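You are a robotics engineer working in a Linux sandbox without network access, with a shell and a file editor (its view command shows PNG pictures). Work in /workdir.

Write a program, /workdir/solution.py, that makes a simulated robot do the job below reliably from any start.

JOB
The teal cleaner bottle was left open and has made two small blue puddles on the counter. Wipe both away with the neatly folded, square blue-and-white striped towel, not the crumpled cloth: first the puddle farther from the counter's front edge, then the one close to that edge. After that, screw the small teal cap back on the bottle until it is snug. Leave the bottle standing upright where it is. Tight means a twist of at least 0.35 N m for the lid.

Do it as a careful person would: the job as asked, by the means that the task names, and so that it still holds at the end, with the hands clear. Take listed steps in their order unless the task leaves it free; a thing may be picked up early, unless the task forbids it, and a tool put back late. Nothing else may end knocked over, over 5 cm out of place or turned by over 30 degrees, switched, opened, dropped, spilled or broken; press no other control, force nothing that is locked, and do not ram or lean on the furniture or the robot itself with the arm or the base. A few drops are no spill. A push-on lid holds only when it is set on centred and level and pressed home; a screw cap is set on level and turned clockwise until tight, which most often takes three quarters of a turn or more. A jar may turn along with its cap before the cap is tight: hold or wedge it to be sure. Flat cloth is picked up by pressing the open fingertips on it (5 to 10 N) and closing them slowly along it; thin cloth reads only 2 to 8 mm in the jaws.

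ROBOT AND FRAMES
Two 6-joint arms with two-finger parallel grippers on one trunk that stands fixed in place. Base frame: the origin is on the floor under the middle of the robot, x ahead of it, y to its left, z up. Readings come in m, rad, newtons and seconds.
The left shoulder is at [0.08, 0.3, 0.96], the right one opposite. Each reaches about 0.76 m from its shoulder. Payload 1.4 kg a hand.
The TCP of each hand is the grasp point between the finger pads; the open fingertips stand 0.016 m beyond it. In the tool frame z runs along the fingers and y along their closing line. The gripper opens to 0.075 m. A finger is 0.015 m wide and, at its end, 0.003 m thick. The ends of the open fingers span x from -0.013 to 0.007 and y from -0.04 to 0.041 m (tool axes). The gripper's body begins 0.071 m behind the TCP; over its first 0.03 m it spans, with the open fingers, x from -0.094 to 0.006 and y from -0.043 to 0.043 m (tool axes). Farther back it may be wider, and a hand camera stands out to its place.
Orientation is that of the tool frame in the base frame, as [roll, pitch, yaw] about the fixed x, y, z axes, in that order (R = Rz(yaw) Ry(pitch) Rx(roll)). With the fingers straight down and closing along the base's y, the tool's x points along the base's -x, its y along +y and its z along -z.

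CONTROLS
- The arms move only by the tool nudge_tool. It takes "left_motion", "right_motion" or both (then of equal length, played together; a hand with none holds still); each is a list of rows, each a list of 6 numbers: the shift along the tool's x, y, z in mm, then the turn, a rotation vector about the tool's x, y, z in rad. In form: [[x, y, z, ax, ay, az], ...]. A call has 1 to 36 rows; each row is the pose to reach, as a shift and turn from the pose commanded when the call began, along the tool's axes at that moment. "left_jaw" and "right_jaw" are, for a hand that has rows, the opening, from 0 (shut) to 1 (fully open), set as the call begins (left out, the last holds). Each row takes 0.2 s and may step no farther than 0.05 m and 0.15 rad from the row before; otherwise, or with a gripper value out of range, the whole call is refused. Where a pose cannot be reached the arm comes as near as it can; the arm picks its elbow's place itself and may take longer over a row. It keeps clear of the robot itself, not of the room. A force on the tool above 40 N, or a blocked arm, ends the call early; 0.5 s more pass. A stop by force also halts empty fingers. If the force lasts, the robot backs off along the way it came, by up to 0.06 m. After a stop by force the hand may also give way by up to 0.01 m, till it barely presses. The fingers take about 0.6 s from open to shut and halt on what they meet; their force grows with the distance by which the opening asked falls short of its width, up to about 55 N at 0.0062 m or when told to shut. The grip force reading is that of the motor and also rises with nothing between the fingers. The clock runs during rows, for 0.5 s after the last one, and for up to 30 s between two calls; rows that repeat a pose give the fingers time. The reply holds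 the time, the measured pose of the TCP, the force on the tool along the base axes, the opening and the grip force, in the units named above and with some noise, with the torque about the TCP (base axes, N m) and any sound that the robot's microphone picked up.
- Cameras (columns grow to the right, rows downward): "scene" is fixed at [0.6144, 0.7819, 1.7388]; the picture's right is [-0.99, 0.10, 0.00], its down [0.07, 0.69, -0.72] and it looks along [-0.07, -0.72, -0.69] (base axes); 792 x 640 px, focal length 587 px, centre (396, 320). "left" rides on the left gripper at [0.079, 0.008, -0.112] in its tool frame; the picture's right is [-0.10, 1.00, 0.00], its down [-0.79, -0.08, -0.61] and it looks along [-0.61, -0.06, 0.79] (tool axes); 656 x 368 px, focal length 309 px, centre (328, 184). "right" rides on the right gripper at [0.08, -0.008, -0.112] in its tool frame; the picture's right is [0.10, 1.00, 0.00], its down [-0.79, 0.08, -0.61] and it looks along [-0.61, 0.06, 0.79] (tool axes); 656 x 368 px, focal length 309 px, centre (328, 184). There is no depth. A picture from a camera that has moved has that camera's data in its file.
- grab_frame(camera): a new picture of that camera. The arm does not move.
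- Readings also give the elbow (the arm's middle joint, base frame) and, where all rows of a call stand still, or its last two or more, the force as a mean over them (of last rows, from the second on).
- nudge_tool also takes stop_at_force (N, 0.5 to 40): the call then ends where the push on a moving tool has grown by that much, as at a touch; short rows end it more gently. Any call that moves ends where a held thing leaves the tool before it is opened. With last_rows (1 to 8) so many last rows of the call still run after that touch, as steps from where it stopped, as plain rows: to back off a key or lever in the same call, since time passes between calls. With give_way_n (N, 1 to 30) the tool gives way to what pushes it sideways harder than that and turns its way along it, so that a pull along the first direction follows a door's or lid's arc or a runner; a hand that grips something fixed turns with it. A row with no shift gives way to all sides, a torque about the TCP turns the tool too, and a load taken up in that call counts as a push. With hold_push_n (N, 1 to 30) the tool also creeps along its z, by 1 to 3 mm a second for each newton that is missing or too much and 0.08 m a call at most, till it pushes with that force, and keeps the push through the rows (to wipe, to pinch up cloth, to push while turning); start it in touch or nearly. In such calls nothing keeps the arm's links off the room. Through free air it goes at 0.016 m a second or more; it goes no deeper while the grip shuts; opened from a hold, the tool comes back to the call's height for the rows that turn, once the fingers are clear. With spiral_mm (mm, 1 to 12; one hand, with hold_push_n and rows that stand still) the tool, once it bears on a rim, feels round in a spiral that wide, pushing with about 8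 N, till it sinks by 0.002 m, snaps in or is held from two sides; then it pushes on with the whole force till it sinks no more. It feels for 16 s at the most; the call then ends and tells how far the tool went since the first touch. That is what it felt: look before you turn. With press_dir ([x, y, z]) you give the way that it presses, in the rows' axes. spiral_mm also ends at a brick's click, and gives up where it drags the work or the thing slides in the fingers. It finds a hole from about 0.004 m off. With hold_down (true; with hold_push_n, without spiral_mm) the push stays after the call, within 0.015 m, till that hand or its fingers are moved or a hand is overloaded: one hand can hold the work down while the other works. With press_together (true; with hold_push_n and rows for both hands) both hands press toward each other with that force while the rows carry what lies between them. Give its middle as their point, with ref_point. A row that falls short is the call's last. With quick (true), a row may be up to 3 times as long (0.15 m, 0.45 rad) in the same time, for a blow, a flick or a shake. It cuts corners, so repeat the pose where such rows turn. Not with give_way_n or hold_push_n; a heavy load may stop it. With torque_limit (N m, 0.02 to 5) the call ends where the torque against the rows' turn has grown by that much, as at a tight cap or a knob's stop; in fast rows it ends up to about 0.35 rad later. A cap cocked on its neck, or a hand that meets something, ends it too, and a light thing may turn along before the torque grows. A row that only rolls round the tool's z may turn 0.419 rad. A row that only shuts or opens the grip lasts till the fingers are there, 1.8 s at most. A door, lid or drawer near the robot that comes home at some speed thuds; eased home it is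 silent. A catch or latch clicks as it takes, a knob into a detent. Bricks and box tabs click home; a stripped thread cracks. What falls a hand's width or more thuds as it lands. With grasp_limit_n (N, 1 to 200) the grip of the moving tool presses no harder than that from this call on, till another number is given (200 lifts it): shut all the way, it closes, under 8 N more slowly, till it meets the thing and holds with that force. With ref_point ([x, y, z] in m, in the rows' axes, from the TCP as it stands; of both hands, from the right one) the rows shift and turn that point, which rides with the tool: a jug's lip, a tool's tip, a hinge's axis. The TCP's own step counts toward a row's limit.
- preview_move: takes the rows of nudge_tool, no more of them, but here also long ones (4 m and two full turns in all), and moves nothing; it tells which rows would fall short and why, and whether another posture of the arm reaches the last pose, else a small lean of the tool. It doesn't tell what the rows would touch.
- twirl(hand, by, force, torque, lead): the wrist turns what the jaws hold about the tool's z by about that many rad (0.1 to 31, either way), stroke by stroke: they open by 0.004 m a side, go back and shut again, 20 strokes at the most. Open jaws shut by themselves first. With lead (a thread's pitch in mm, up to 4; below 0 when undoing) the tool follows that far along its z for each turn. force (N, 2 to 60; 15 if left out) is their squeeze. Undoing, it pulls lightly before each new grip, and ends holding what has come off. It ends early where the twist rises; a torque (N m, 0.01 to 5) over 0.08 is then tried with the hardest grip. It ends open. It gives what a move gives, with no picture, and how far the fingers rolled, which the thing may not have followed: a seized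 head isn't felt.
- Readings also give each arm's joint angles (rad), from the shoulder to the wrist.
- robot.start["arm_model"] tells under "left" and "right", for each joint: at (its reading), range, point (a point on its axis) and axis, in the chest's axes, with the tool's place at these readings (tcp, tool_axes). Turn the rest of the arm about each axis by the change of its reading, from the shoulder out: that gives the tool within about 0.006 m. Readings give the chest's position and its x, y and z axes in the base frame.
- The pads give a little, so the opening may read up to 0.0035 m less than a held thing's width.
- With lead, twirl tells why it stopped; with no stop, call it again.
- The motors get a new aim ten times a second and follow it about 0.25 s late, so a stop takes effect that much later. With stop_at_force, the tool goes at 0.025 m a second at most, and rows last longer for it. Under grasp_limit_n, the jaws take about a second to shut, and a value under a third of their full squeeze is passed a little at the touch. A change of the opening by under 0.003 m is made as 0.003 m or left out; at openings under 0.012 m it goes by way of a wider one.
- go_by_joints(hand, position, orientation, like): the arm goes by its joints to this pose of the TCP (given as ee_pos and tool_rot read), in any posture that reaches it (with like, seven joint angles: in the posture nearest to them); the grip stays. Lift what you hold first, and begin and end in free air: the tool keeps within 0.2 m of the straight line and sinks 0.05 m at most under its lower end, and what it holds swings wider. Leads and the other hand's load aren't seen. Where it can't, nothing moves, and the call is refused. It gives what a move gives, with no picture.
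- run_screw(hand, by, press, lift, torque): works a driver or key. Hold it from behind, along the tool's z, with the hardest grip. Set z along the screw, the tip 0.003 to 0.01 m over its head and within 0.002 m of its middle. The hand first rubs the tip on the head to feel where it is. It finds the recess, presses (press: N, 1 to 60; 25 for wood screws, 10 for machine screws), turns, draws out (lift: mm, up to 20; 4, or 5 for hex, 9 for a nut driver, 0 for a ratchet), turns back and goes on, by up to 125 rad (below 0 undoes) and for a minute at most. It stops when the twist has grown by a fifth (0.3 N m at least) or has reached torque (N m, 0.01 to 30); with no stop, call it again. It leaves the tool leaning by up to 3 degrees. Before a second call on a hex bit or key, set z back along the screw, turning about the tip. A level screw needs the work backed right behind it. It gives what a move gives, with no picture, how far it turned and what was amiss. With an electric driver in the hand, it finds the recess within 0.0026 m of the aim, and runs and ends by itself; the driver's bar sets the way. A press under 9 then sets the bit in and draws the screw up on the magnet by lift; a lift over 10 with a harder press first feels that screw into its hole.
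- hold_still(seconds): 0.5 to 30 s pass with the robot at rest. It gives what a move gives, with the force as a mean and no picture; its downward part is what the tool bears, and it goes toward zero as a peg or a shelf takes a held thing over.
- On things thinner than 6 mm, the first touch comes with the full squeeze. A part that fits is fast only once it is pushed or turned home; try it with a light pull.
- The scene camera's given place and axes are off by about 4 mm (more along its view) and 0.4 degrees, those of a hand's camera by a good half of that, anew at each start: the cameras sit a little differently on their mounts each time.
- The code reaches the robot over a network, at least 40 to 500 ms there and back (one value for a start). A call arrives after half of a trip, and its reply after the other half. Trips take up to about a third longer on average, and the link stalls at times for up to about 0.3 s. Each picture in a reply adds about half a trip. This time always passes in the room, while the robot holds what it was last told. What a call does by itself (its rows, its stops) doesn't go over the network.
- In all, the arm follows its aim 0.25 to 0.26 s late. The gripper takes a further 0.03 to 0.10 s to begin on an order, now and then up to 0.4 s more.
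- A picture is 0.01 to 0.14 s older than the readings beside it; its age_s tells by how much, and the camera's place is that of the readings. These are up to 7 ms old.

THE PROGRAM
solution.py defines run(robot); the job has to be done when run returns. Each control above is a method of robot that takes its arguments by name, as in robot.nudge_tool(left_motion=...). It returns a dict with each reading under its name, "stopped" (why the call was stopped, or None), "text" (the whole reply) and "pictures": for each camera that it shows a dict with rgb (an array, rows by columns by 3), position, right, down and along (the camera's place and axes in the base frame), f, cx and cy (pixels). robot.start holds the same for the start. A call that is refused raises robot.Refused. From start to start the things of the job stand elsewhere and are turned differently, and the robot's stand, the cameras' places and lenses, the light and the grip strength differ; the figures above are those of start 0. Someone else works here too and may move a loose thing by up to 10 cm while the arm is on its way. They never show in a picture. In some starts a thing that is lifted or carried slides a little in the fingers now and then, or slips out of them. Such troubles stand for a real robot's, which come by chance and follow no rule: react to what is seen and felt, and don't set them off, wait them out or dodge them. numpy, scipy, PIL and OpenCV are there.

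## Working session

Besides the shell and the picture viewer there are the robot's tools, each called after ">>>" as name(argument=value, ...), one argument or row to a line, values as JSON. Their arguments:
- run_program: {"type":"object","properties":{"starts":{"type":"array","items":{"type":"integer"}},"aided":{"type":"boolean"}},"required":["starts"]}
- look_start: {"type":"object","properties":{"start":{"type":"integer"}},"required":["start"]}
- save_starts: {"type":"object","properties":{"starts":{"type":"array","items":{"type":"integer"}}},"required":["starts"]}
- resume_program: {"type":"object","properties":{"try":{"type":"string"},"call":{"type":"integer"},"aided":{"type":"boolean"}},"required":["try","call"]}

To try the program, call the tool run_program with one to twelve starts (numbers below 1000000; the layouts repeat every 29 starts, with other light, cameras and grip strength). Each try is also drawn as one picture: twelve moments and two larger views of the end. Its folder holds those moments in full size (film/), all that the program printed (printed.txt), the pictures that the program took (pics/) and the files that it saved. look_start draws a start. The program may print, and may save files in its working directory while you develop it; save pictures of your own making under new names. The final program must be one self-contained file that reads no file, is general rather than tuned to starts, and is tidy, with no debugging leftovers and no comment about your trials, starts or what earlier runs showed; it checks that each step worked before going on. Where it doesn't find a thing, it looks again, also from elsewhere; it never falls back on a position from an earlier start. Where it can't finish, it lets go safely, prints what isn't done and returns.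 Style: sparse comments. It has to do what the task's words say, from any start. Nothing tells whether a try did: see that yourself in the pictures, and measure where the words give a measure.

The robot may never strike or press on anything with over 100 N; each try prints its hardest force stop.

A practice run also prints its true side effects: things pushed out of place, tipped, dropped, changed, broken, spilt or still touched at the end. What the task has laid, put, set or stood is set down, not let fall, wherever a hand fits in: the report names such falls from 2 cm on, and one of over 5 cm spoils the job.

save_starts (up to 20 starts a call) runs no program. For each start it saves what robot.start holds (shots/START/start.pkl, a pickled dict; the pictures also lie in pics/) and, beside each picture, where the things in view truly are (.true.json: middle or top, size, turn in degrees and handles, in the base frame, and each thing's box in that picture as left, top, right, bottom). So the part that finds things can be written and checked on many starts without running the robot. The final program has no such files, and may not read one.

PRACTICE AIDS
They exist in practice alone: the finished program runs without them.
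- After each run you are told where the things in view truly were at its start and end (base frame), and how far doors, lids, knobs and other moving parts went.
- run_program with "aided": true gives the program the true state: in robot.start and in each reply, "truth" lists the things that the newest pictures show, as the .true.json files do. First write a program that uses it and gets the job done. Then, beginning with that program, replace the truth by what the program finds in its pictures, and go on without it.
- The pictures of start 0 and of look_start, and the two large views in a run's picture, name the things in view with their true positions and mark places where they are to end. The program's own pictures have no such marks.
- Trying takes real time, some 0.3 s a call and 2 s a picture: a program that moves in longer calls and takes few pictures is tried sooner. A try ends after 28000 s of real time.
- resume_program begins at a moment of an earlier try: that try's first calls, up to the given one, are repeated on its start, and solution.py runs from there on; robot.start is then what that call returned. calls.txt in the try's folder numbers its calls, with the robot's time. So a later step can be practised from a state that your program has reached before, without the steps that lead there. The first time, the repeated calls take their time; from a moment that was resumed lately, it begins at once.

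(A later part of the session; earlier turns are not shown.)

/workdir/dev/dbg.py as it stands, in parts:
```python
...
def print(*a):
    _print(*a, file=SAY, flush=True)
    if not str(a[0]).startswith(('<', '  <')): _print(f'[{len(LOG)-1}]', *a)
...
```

View /workdir/dev/v1.png

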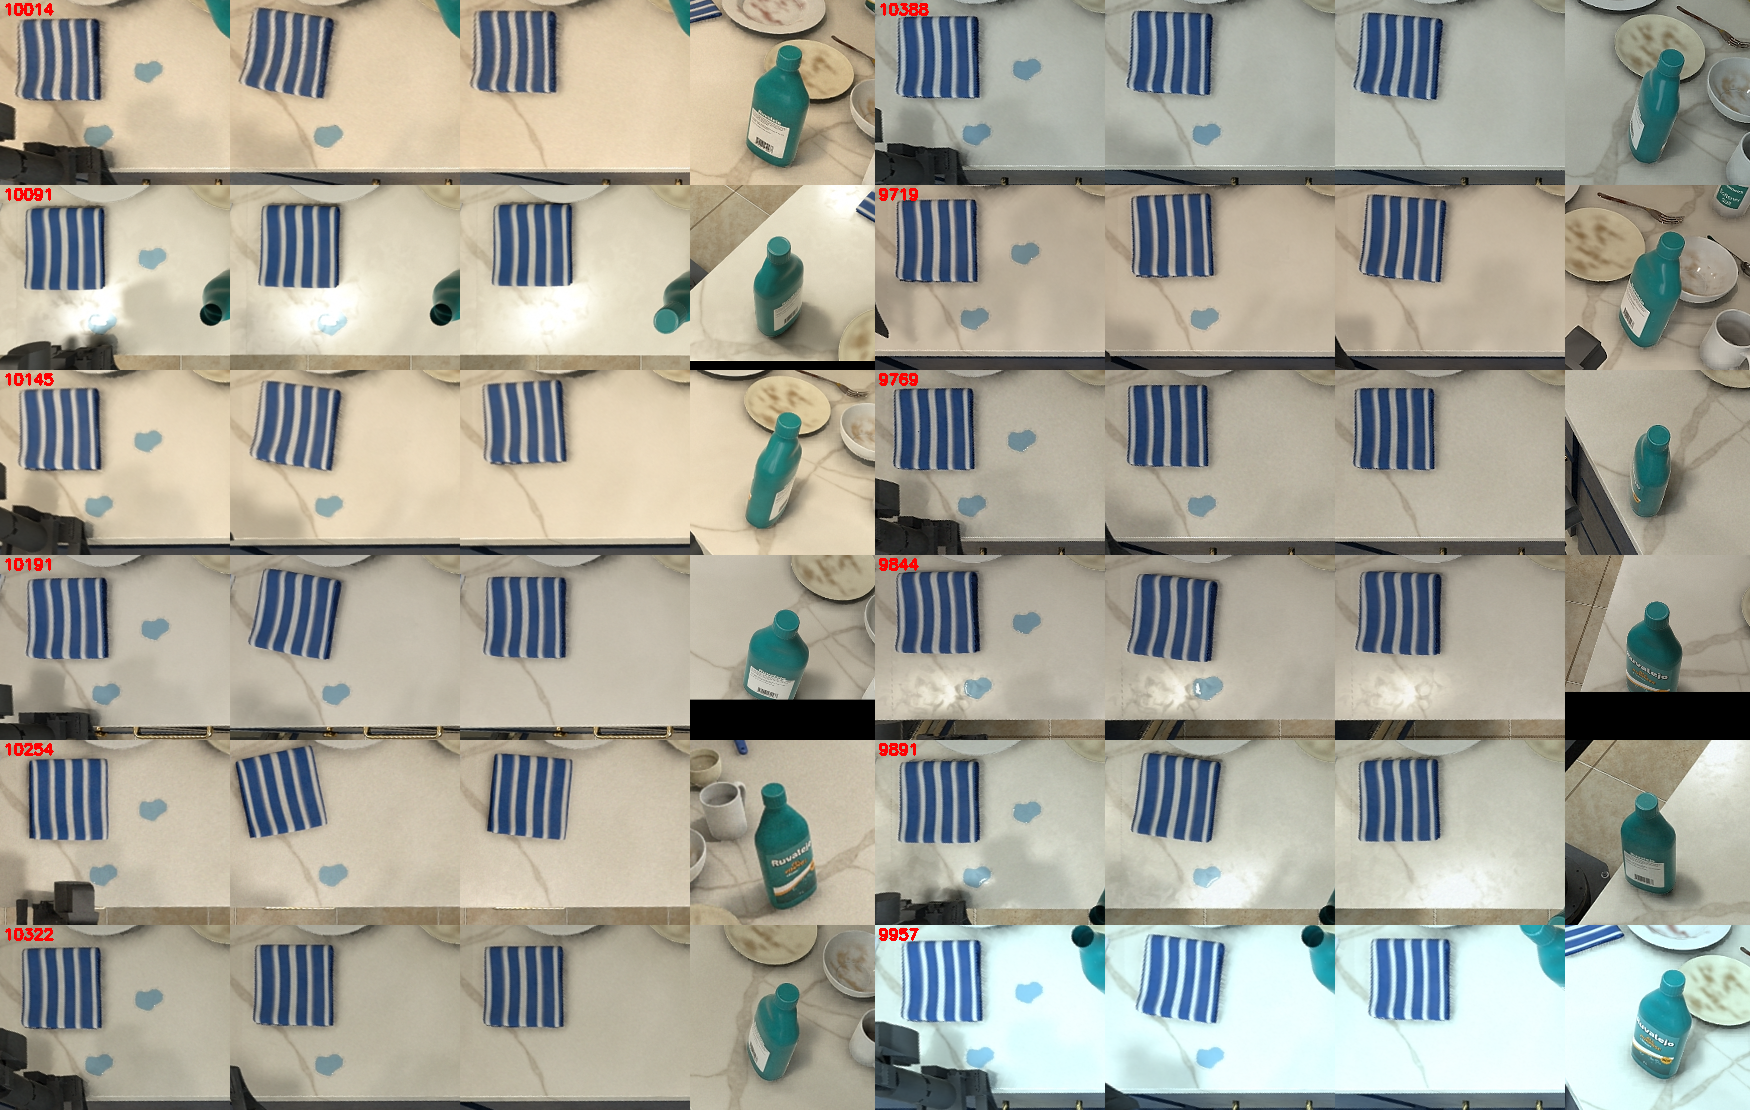

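View /workdir/dev/v2.png

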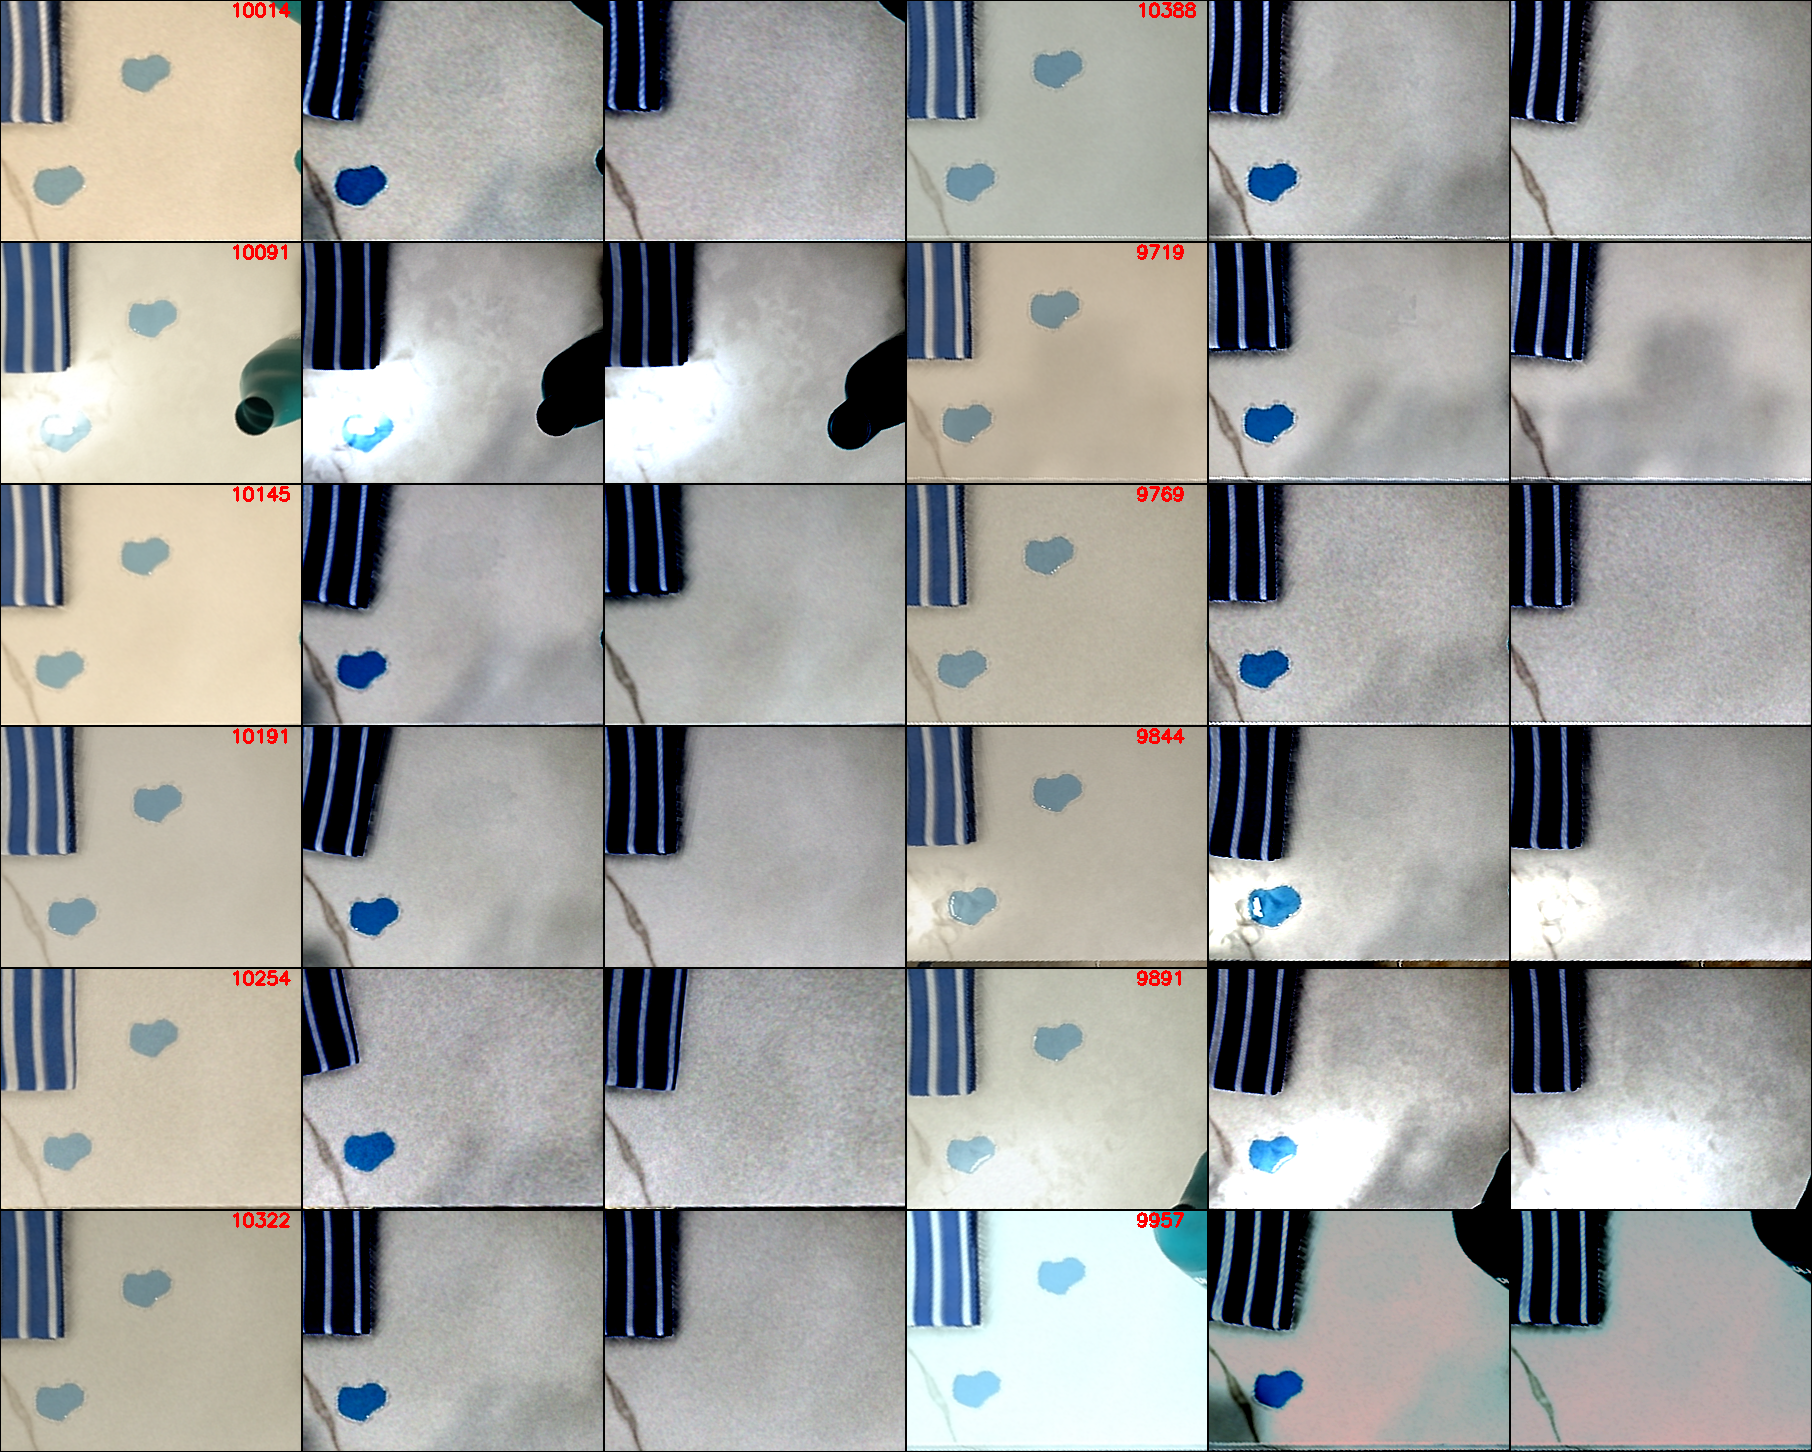

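>>> run_program(
  starts=[9244,9320,9419,9491,9589],
)

```text
start 9244: the program ran to its end; ended at 306 s after 202 calls; force stops 0; side effects: none; picture: runs/063_start9244/film.png
truly, at the start (base frame, m): folded tea towel middle [0.68, 0.25, 0.922], turned -90.0 degrees; cleaner bottle middle [0.638, -0.28, 1.038], turned -82.0 degrees; utensil drawer middle [0.688, 0.178, 0.727], slid to 0.0 (shut 0.0, open 0.42); dish cloth middle [0.702, 0.482, 0.927], its own corners [[0.622, 0.519, 0.915], [0.635, 0.46, 0.916], [0.769, 0.38, 0.915], [0.778, 0.589, 0.915]], 53% lying open; towel drawer middle [0.687, -0.49, 0.725], slid to 0.0 (shut 0.0, open 0.42); mug middle [0.805, -0.43, 0.961], turned -120.0 degrees
truly, at the end (base frame, m): folded tea towel middle [0.684, 0.24, 0.922], turned -101.0 degrees; cleaner bottle middle [0.645, -0.28, 1.038], turned -81.0 degrees; lid middle [0.645, -0.28, 1.153], turned 30.0 degrees
truly, parts that move: utensil drawer slides from 0 (shut) to 420 (open) mm: 0 at the start, 0 to 0 on the way, 0 at the end; towel drawer slides from 0 (shut) to 420 (open) mm: 0 at the start, 0 to 0 on the way, 0 at the end
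Both puddles are wiped and the cap is tight.

start 9320: the program ran to its end; ended at 422 s after 265 calls; force stops 0; side effects: none; picture: runs/063_start9320/film.png
truly, at the start (base frame, m): folded tea towel middle [0.68, 0.25, 0.922], turned -90.0 degrees; cleaner bottle middle [0.551, -0.368, 1.038], turned -114.0 degrees; lid middle [0.55, -0.13, 0.926], turned -90.0 degrees; utensil drawer middle [0.688, 0.178, 0.727], slid to 0.0 (shut 0.0, open 0.42); dish cloth middle [0.702, 0.482, 0.927], its own corners [[0.622, 0.519, 0.915], [0.635, 0.46, 0.916], [0.769, 0.38, 0.915], [0.778, 0.589, 0.915]], 53% lying open
truly, at the end (base frame, m): folded tea towel middle [0.684, 0.25, 0.922], turned -93.0 degrees; cleaner bottle middle [0.544, -0.356, 1.038], turned -114.0 degrees; lid middle [0.544, -0.356, 1.154], turned 32.0 degrees
truly, parts that move: utensil drawer slides from 0 (shut) to 420 (open) mm: 0 at the start, 0 to 0 on the way, 0 at the end; towel drawer slides from 0 (shut) to 420 (open) mm: 0 at the start, 0 to 0 on the way, 0 at the end
Both puddles are wiped and the cap is tight.

start 9419: the program ran to its end; ended at 360 s after 213 calls; force stops 0; side effects: none; picture: runs/063_start9419/film.png
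truly, at the start (base frame, m): folded tea towel middle [0.68, 0.3, 0.922], turned -90.0 degrees; cleaner bottle middle [0.588, -0.193, 1.038], turned 100.0 degrees; lid middle [0.55, -0.08, 0.926], turned -90.0 degrees; utensil drawer middle [0.688, 0.228, 0.727], slid to 0.0 (shut 0.0, open 0.42); towel drawer middle [0.687, -0.44, 0.725], slid to 0.0 (shut 0.0, open 0.42); dish cloth middle [0.702, 0.532, 0.927], its own corners [[0.622, 0.569, 0.915], [0.635, 0.51, 0.916], [0.769, 0.43, 0.915], [0.778, 0.639, 0.915]], 53% lying open
truly, at the end (base frame, m): folded tea towel middle [0.684, 0.302, 0.922], turned -80.0 degrees; cleaner bottle middle [0.583, -0.194, 1.038], turned 99.0 degrees; lid middle [0.583, -0.194, 1.154], turned 54.0 degrees
truly, parts that move: utensil drawer slides from 0 (shut) to 420 (open) mm: 0 at the start, 0 to 0 on the way, 0 at the end; towel drawer slides from 0 (shut) to 420 (open) mm: 0 at the start, 0 to 0 on the way, 0 at the end
Both puddles are wiped and the cap is tight.

start 9491: the program ran to its end; ended at 466 s after 249 calls; force stops 0; side effects: none; picture: runs/063_start9491/film.png
truly, at the start (base frame, m): folded tea towel middle [0.53, 0.25, 0.922], turned -90.0 degrees; cleaner bottle middle [0.558, -0.273, 1.038], turned -18.0 degrees; dish cloth middle [0.552, 0.482, 0.927], its own corners [[0.472, 0.519, 0.915], [0.485, 0.46, 0.916], [0.619, 0.38, 0.915], [0.628, 0.589, 0.915]], 53% lying open; lid middle [0.4, -0.13, 0.926], turned -90.0 degrees; utensil drawer middle [0.538, 0.178, 0.727], slid to 0.0 (shut 0.0, open 0.42); towel drawer middle [0.537, -0.49, 0.725], slid to 0.0 (shut 0.0, open 0.42); mug middle [0.655, -0.43, 0.961], turned -120.0 degrees
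truly, at the end (base frame, m): folded tea towel middle [0.535, 0.245, 0.922], turned -98.0 degrees; cleaner bottle middle [0.554, -0.27, 1.038], turned -16.0 degrees; lid middle [0.554, -0.27, 1.154], turned 55.0 degrees; dish cloth middle [0.552, 0.482, 0.927], its own corners [[0.472, 0.519, 0.915], [0.485, 0.46, 0.916], [0.619, 0.38, 0.915], [0.628, 0.589, 0.915]], 53% lying open; utensil drawer middle [0.538, 0.178, 0.727], slid to 0.0 (shut 0.0, open 0.42); mug middle [0.655, -0.43, 0.961], turned -120.0 degrees
truly, parts that move: utensil drawer slides from 0 (shut) to 420 (open) mm: 0 at the start, 0 to 0 on the way, 0 at the end; towel drawer slides from 0 (shut) to 420 (open) mm: 0 at the start, 0 to 0 on the way, 0 at the end
Both puddles are wiped and the cap is tight.

start 9589: the program ran to its end; ended at 342 s after 200 calls; force stops 0; side effects: none; picture: runs/063_start9589/film.png
truly, at the start (base frame, m): folded tea towel middle [0.68, 0.3, 0.922], turned -90.0 degrees; cleaner bottle middle [0.55, -0.199, 1.038], turned -82.0 degrees; lid middle [0.55, -0.08, 0.926], turned -90.0 degrees; utensil drawer middle [0.688, 0.228, 0.727], slid to 0.0 (shut 0.0, open 0.42); towel drawer middle [0.687, -0.44, 0.725], slid to 0.0 (shut 0.0, open 0.42); dish cloth middle [0.702, 0.532, 0.927], its own corners [[0.622, 0.569, 0.915], [0.635, 0.51, 0.916], [0.769, 0.43, 0.915], [0.778, 0.639, 0.915]], 53% lying open; mug middle [0.805, -0.38, 0.961], turned -120.0 degrees
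truly, at the end (base frame, m): folded tea towel middle [0.695, 0.306, 0.922], turned -96.0 degrees; cleaner bottle middle [0.547, -0.197, 1.038], turned -82.0 degrees; lid middle [0.547, -0.197, 1.154], turned 62.0 degrees
truly, parts that move: utensil drawer slides from 0 (shut) to 420 (open) mm: 0 at the start, 0 to 0 on the way, 0 at the end; towel drawer slides from 0 (shut) to 420 (open) mm: 0 at the start, 0 to 0 on the way, 0 at the end
Both puddles are wiped and the cap is tight.
```

```bash
cd /workdir && grep -nE 'open\(|truth|dbg|SKIP|imwrite|pickle|\.save|say\(' solution.py; echo ---; grep -n '#' solution.py | cut -c1-170; echo ---; sed -n '1500,1627p' solution.py
```

```text
---
10:# Sizes of the things and of the furniture, in m.
14:SEATED, PERCHED = 0.009, 0.026  # the cap's middle over the neck's top: on the thread, and merely resting there
15:BOTTLE_PROFILE = np.array([  # height, half length, half width, squareness
21:FINGERTIP = np.array([0.007, 0.0, 0.016])  # its lower corner, in tool axes
292:        self.adrift = False  # after a stop or a row that fell short, the commanded pose is only roughly known
408:                # The arm also flexes a little differently in each posture.
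546:    keep = keep[np.unique(cells, axis=0, return_index=True)[1]]  # evenly spread, however steep the view
669:        self.glare = (self.r > 1.05) & (burnt | (self.blue > 0.06))  # a lamp's reflection can pass for blue
685:        found = peak @ x / peak.sum() - 0.008  # the rounded rim is shaded
686:        # From the front, it is the lower rim of the slab that stands out.
708:            # A crumpled cloth has stripes too, but not straight ones.
712:                # The white stripe on the side away from the camera passes for counter.
743:                # Unlike a blue thing or a reflection, a puddle dims the counter's red and lets its blue through.
932:        bend = np.array([home[0], middle[1] + 0.6 * way])  # keeps the towel off the other puddle
949:        if hand.pose()[0][2] > p[2] - 0.65 * TOWEL_H:  # any lower, the fingertips are on the bare counter
1010:    GRIPPED = np.array([-0.003, 0.0, -0.004])  # the cap's middle in a fresh grip, in tool axes
1011:    TOOL_UP = np.array([-1.0, 0.0, 0.0])  # of a level hand
1092:        # The view from afar errs alike for the cap and the bottle.
1314:        # From one side alone, the outline can fit the mirrored yaw as well.
1553:            # A turn that is long for its shift is made first, with the bottle standing.
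1557:        if norm((self.room.bottle - felt)[:2]) < 0.055:  # the hand on the cap measures better than a view from afar
---
        width = holder.grip(0.0, 25)
        if not 0.052 < width < 0.066:
            raise Trouble("the left hand did not get hold of the bottle")
        return yaw

    def unhold(self):
        if self.holding:
            self.holder.grip(JAW_SPAN)
            yaw = yaw_of(self.holder.pose()[1])
            self.holder.shift(-0.11 * heading(yaw) + 0.015 * UP, rows=9)
            self.room.bottle[3] += wrap(yaw - self.room.bottle[3], np.pi)
            self.holding = False

    def tighten(self, held_from):
        for stroke in range(12):
            low, high = self.sweep(self.top)
            low = max(low, held_from + rad(42))
            if stroke:
                self.regrip(high)
            twists = np.zeros(2)
            while self.yaw > low + 0.03:
                self.twist(max(low, self.yaw - (0.15 if twists[0] < 0.28 else 0.05)), push=2.0)
                twists = np.array([self.hand.get("ft_torque")[2], -self.holder.get("ft_torque")[2]])
                if twists[0] > 0.7 and twists[1] > 0.45 or twists[0] > 0.95:
                    self.tight = True
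                    self.relax()
                    return
        raise Trouble("the cap did not get tight")

    def screw(self):
        self.run_down()
        high = self.sweep(self.top)[1]
        if self.yaw < high - 0.1:
            self.regrip(high)
        self.tighten(self.hold())
        self.unhold()
        self.room.rest(self.holder)
        self.room.bottle = self.bottle_pose()

    def way_home(self):
        way = self.home - self.room.bottle
        return np.r_[way[:2], 0], wrap(way[3], 2 * np.pi)

    def in_place(self, distance=0.04, angle=rad(20)):
        return self.home is None or norm(self.way_home()[0]) < distance and abs(self.way_home()[1]) < angle

    def put_back(self):
        for _ in range(5):
            if self.in_place(0.015, rad(10)):
                break
            if not self.has_cap(self.hand):
                self.approach()
            shift, turn = self.way_home()
            # A turn that is long for its shift is made first, with the bottle standing.
            self.move_bottle(shift * (norm(shift) > max(0.013, abs(turn) / 18)), turn)
        felt = self.room.bottle
        self.recover()
        if norm((self.room.bottle - felt)[:2]) < 0.055:  # the hand on the cap measures better than a view from afar
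            self.room.bottle[:2] = felt[:2]
        view = self.side_view(self.hand)
        pose, share = fit_bottle(view, self.room.bottle[:3], 0.035, self.room.bottle[3:], capped=True)
        if share > 0.4 and abs(pose[3] - self.room.bottle[3]) < rad(20):
            self.room.bottle[3] += self.missed_turn(view, pose)
        if not self.in_place():
            raise Trouble("the bottle is not back in its place")

    def finish(self):
        """Goes on from wherever the cap is now."""
        if not self.tight:
            if self.steep:
                self.put_down()
            if not self.has_cap(self.hand) and not (self.spot and self.approach()):
                self.fetch()
            if not self.on:
                self.seat()
            self.screw()
        self.put_back()

    def back_off(self):
        self.unhold()
        neck = self.room.bottle[:3] + NECK_TOP * UP
        carrying = self.has_cap(self.hand) and not self.on
        if norm(self.centre() - neck) < 0.08:
            if carrying:
                self.lift_off(neck)
            else:
                self.release()
            self.hand.shift(-0.09 * heading(yaw_of(self.hand.pose()[1])), rows=7)
        self.room.rest(self.holder)
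        if not carrying:
            self.room.rest(self.hand)

    def recover(self):
        self.back_off()
        self.room.bottle = self.bottle_pose(0.0, 1.5)

    def let_go(self):
        self.back_off()
        self.put_down()


def persist(step, recover, tries=4):
    """Does the step, recovering and trying again after trouble; tells whether it got done."""
    for attempt in range(tries):
        try:
            if attempt:
                recover()
            step()
            return True
        except (Trouble, ValueError, cv2.error) as trouble:
            print(f"Trouble: {trouble}.")
    return False


def run(robot):
    room = Room(robot)
    wiping, capping = Wiping(room), Capping(room)
    if persist(room.survey, lambda: None, tries=2):
        persist(wiping.finish, wiping.back_off)
        persist(wiping.back_off, lambda: None, tries=2)
    if wiping.wiped == 2:
        persist(capping.finish, capping.recover, tries=10)
        persist(capping.let_go, lambda: None, tries=2)
    undone = [what for what, done in (
        ("wiping the far puddle", wiping.wiped > 0), ("wiping the near puddle", wiping.wiped > 1),
        ("putting the towel back", wiping.in_place()), ("screwing the cap tight", capping.tight),
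        ("putting the bottle back", capping.in_place())) if not done]
    print(f"Not done: {', '.join(undone)}." if undone else "Both puddles are wiped and the cap is tight.")
```

```bash
cd /workdir/dev && python3 chk.py 063 0 5 && cp v.png v1.png && python3 chk2.py 063 0 5 && cp v.png v2.png && cmp ../solution.py final_061.py && echo same; for d in ../runs/061_* ../runs/063_*; do n=$(grep -c Trouble $d/printed.txt); [ "$n" != 0 ] && { echo "== $d"; cat $d/printed.txt; }; done; python3 - <<'E'
import glob
s=[int(d.split('start')[1]) for r in ('061','062','063') for d in glob.glob(f'../runs/{r}_start*')]
print(len(s), len({x%29 for x in s}))
E
```

```text
same
== ../runs/061_start8193
Trouble: the left hand did not get hold of the bottle.
Both puddles are wiped and the cap is tight.
== ../runs/061_start8442
Trouble: the cap would not go over the neck.
Trouble: the cap would not go over the neck.
Both puddles are wiped and the cap is tight.
== ../runs/061_start8707
Trouble: the bottle slipped out of the fingers.
Both puddles are wiped and the cap is tight.
== ../runs/061_start8977
Trouble: the hand was stopped while it turned the cap.
Both puddles are wiped and the cap is tight.
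29 29
```

View /workdir/dev/v1.png

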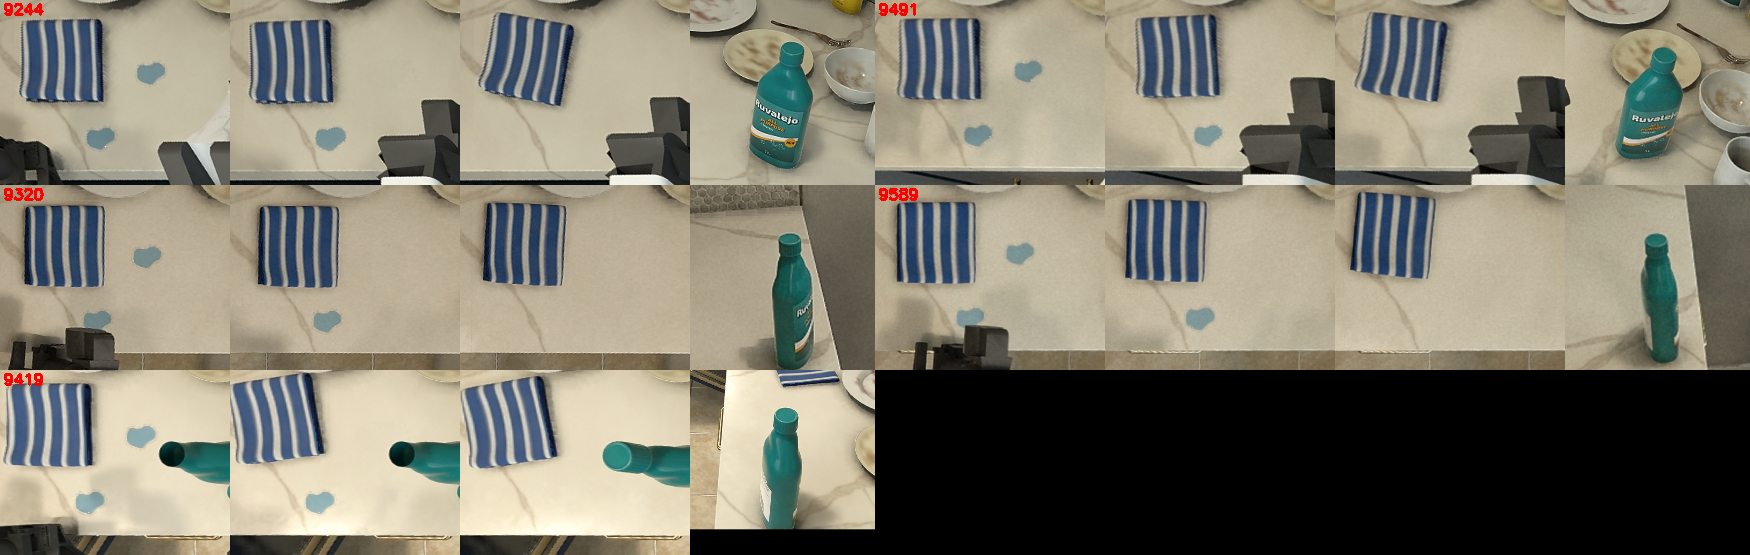

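View /workdir/dev/v2.png

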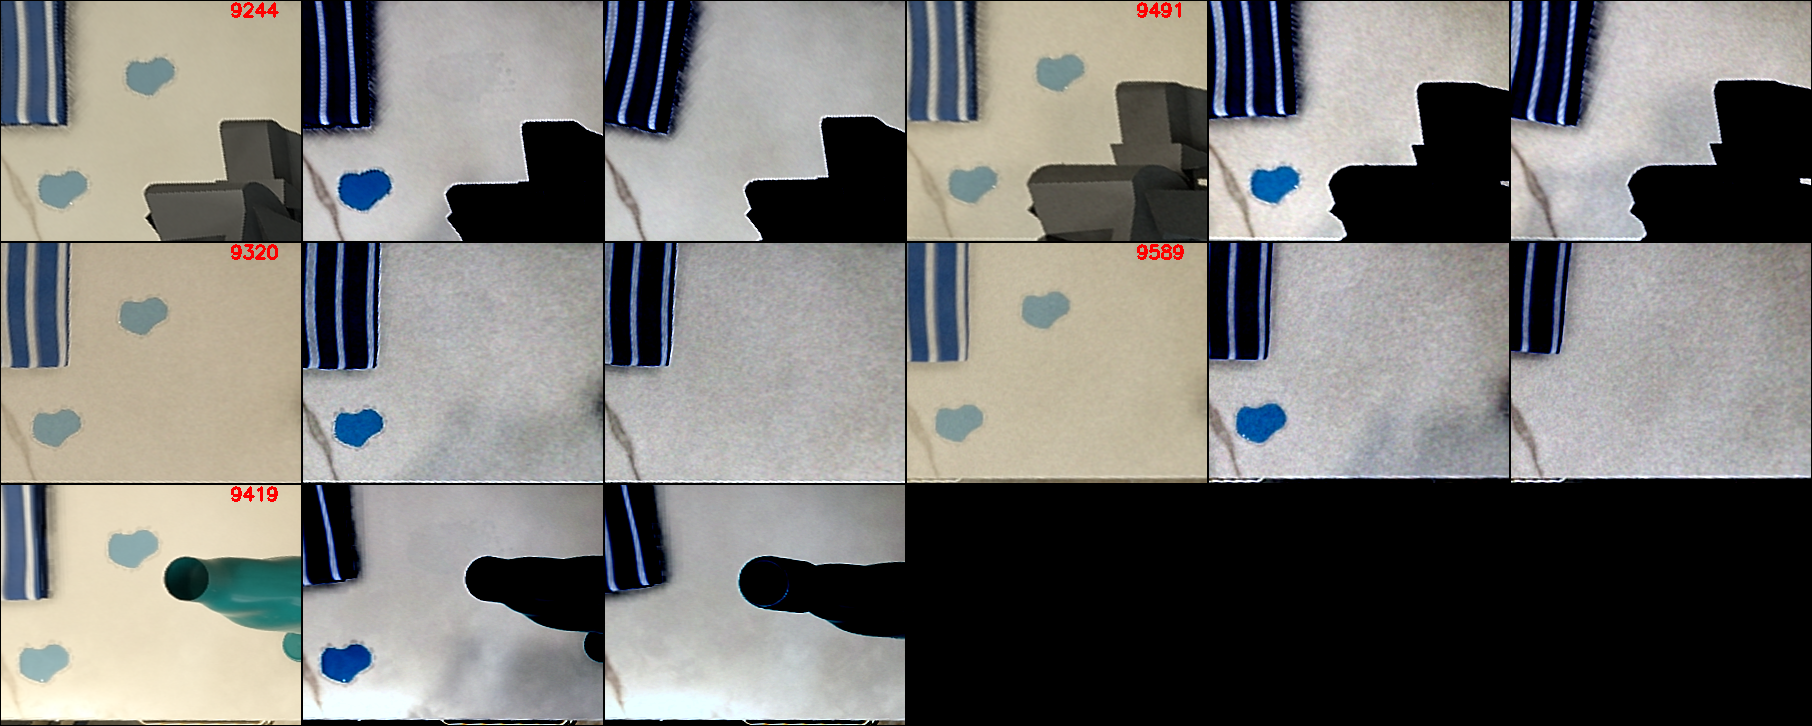

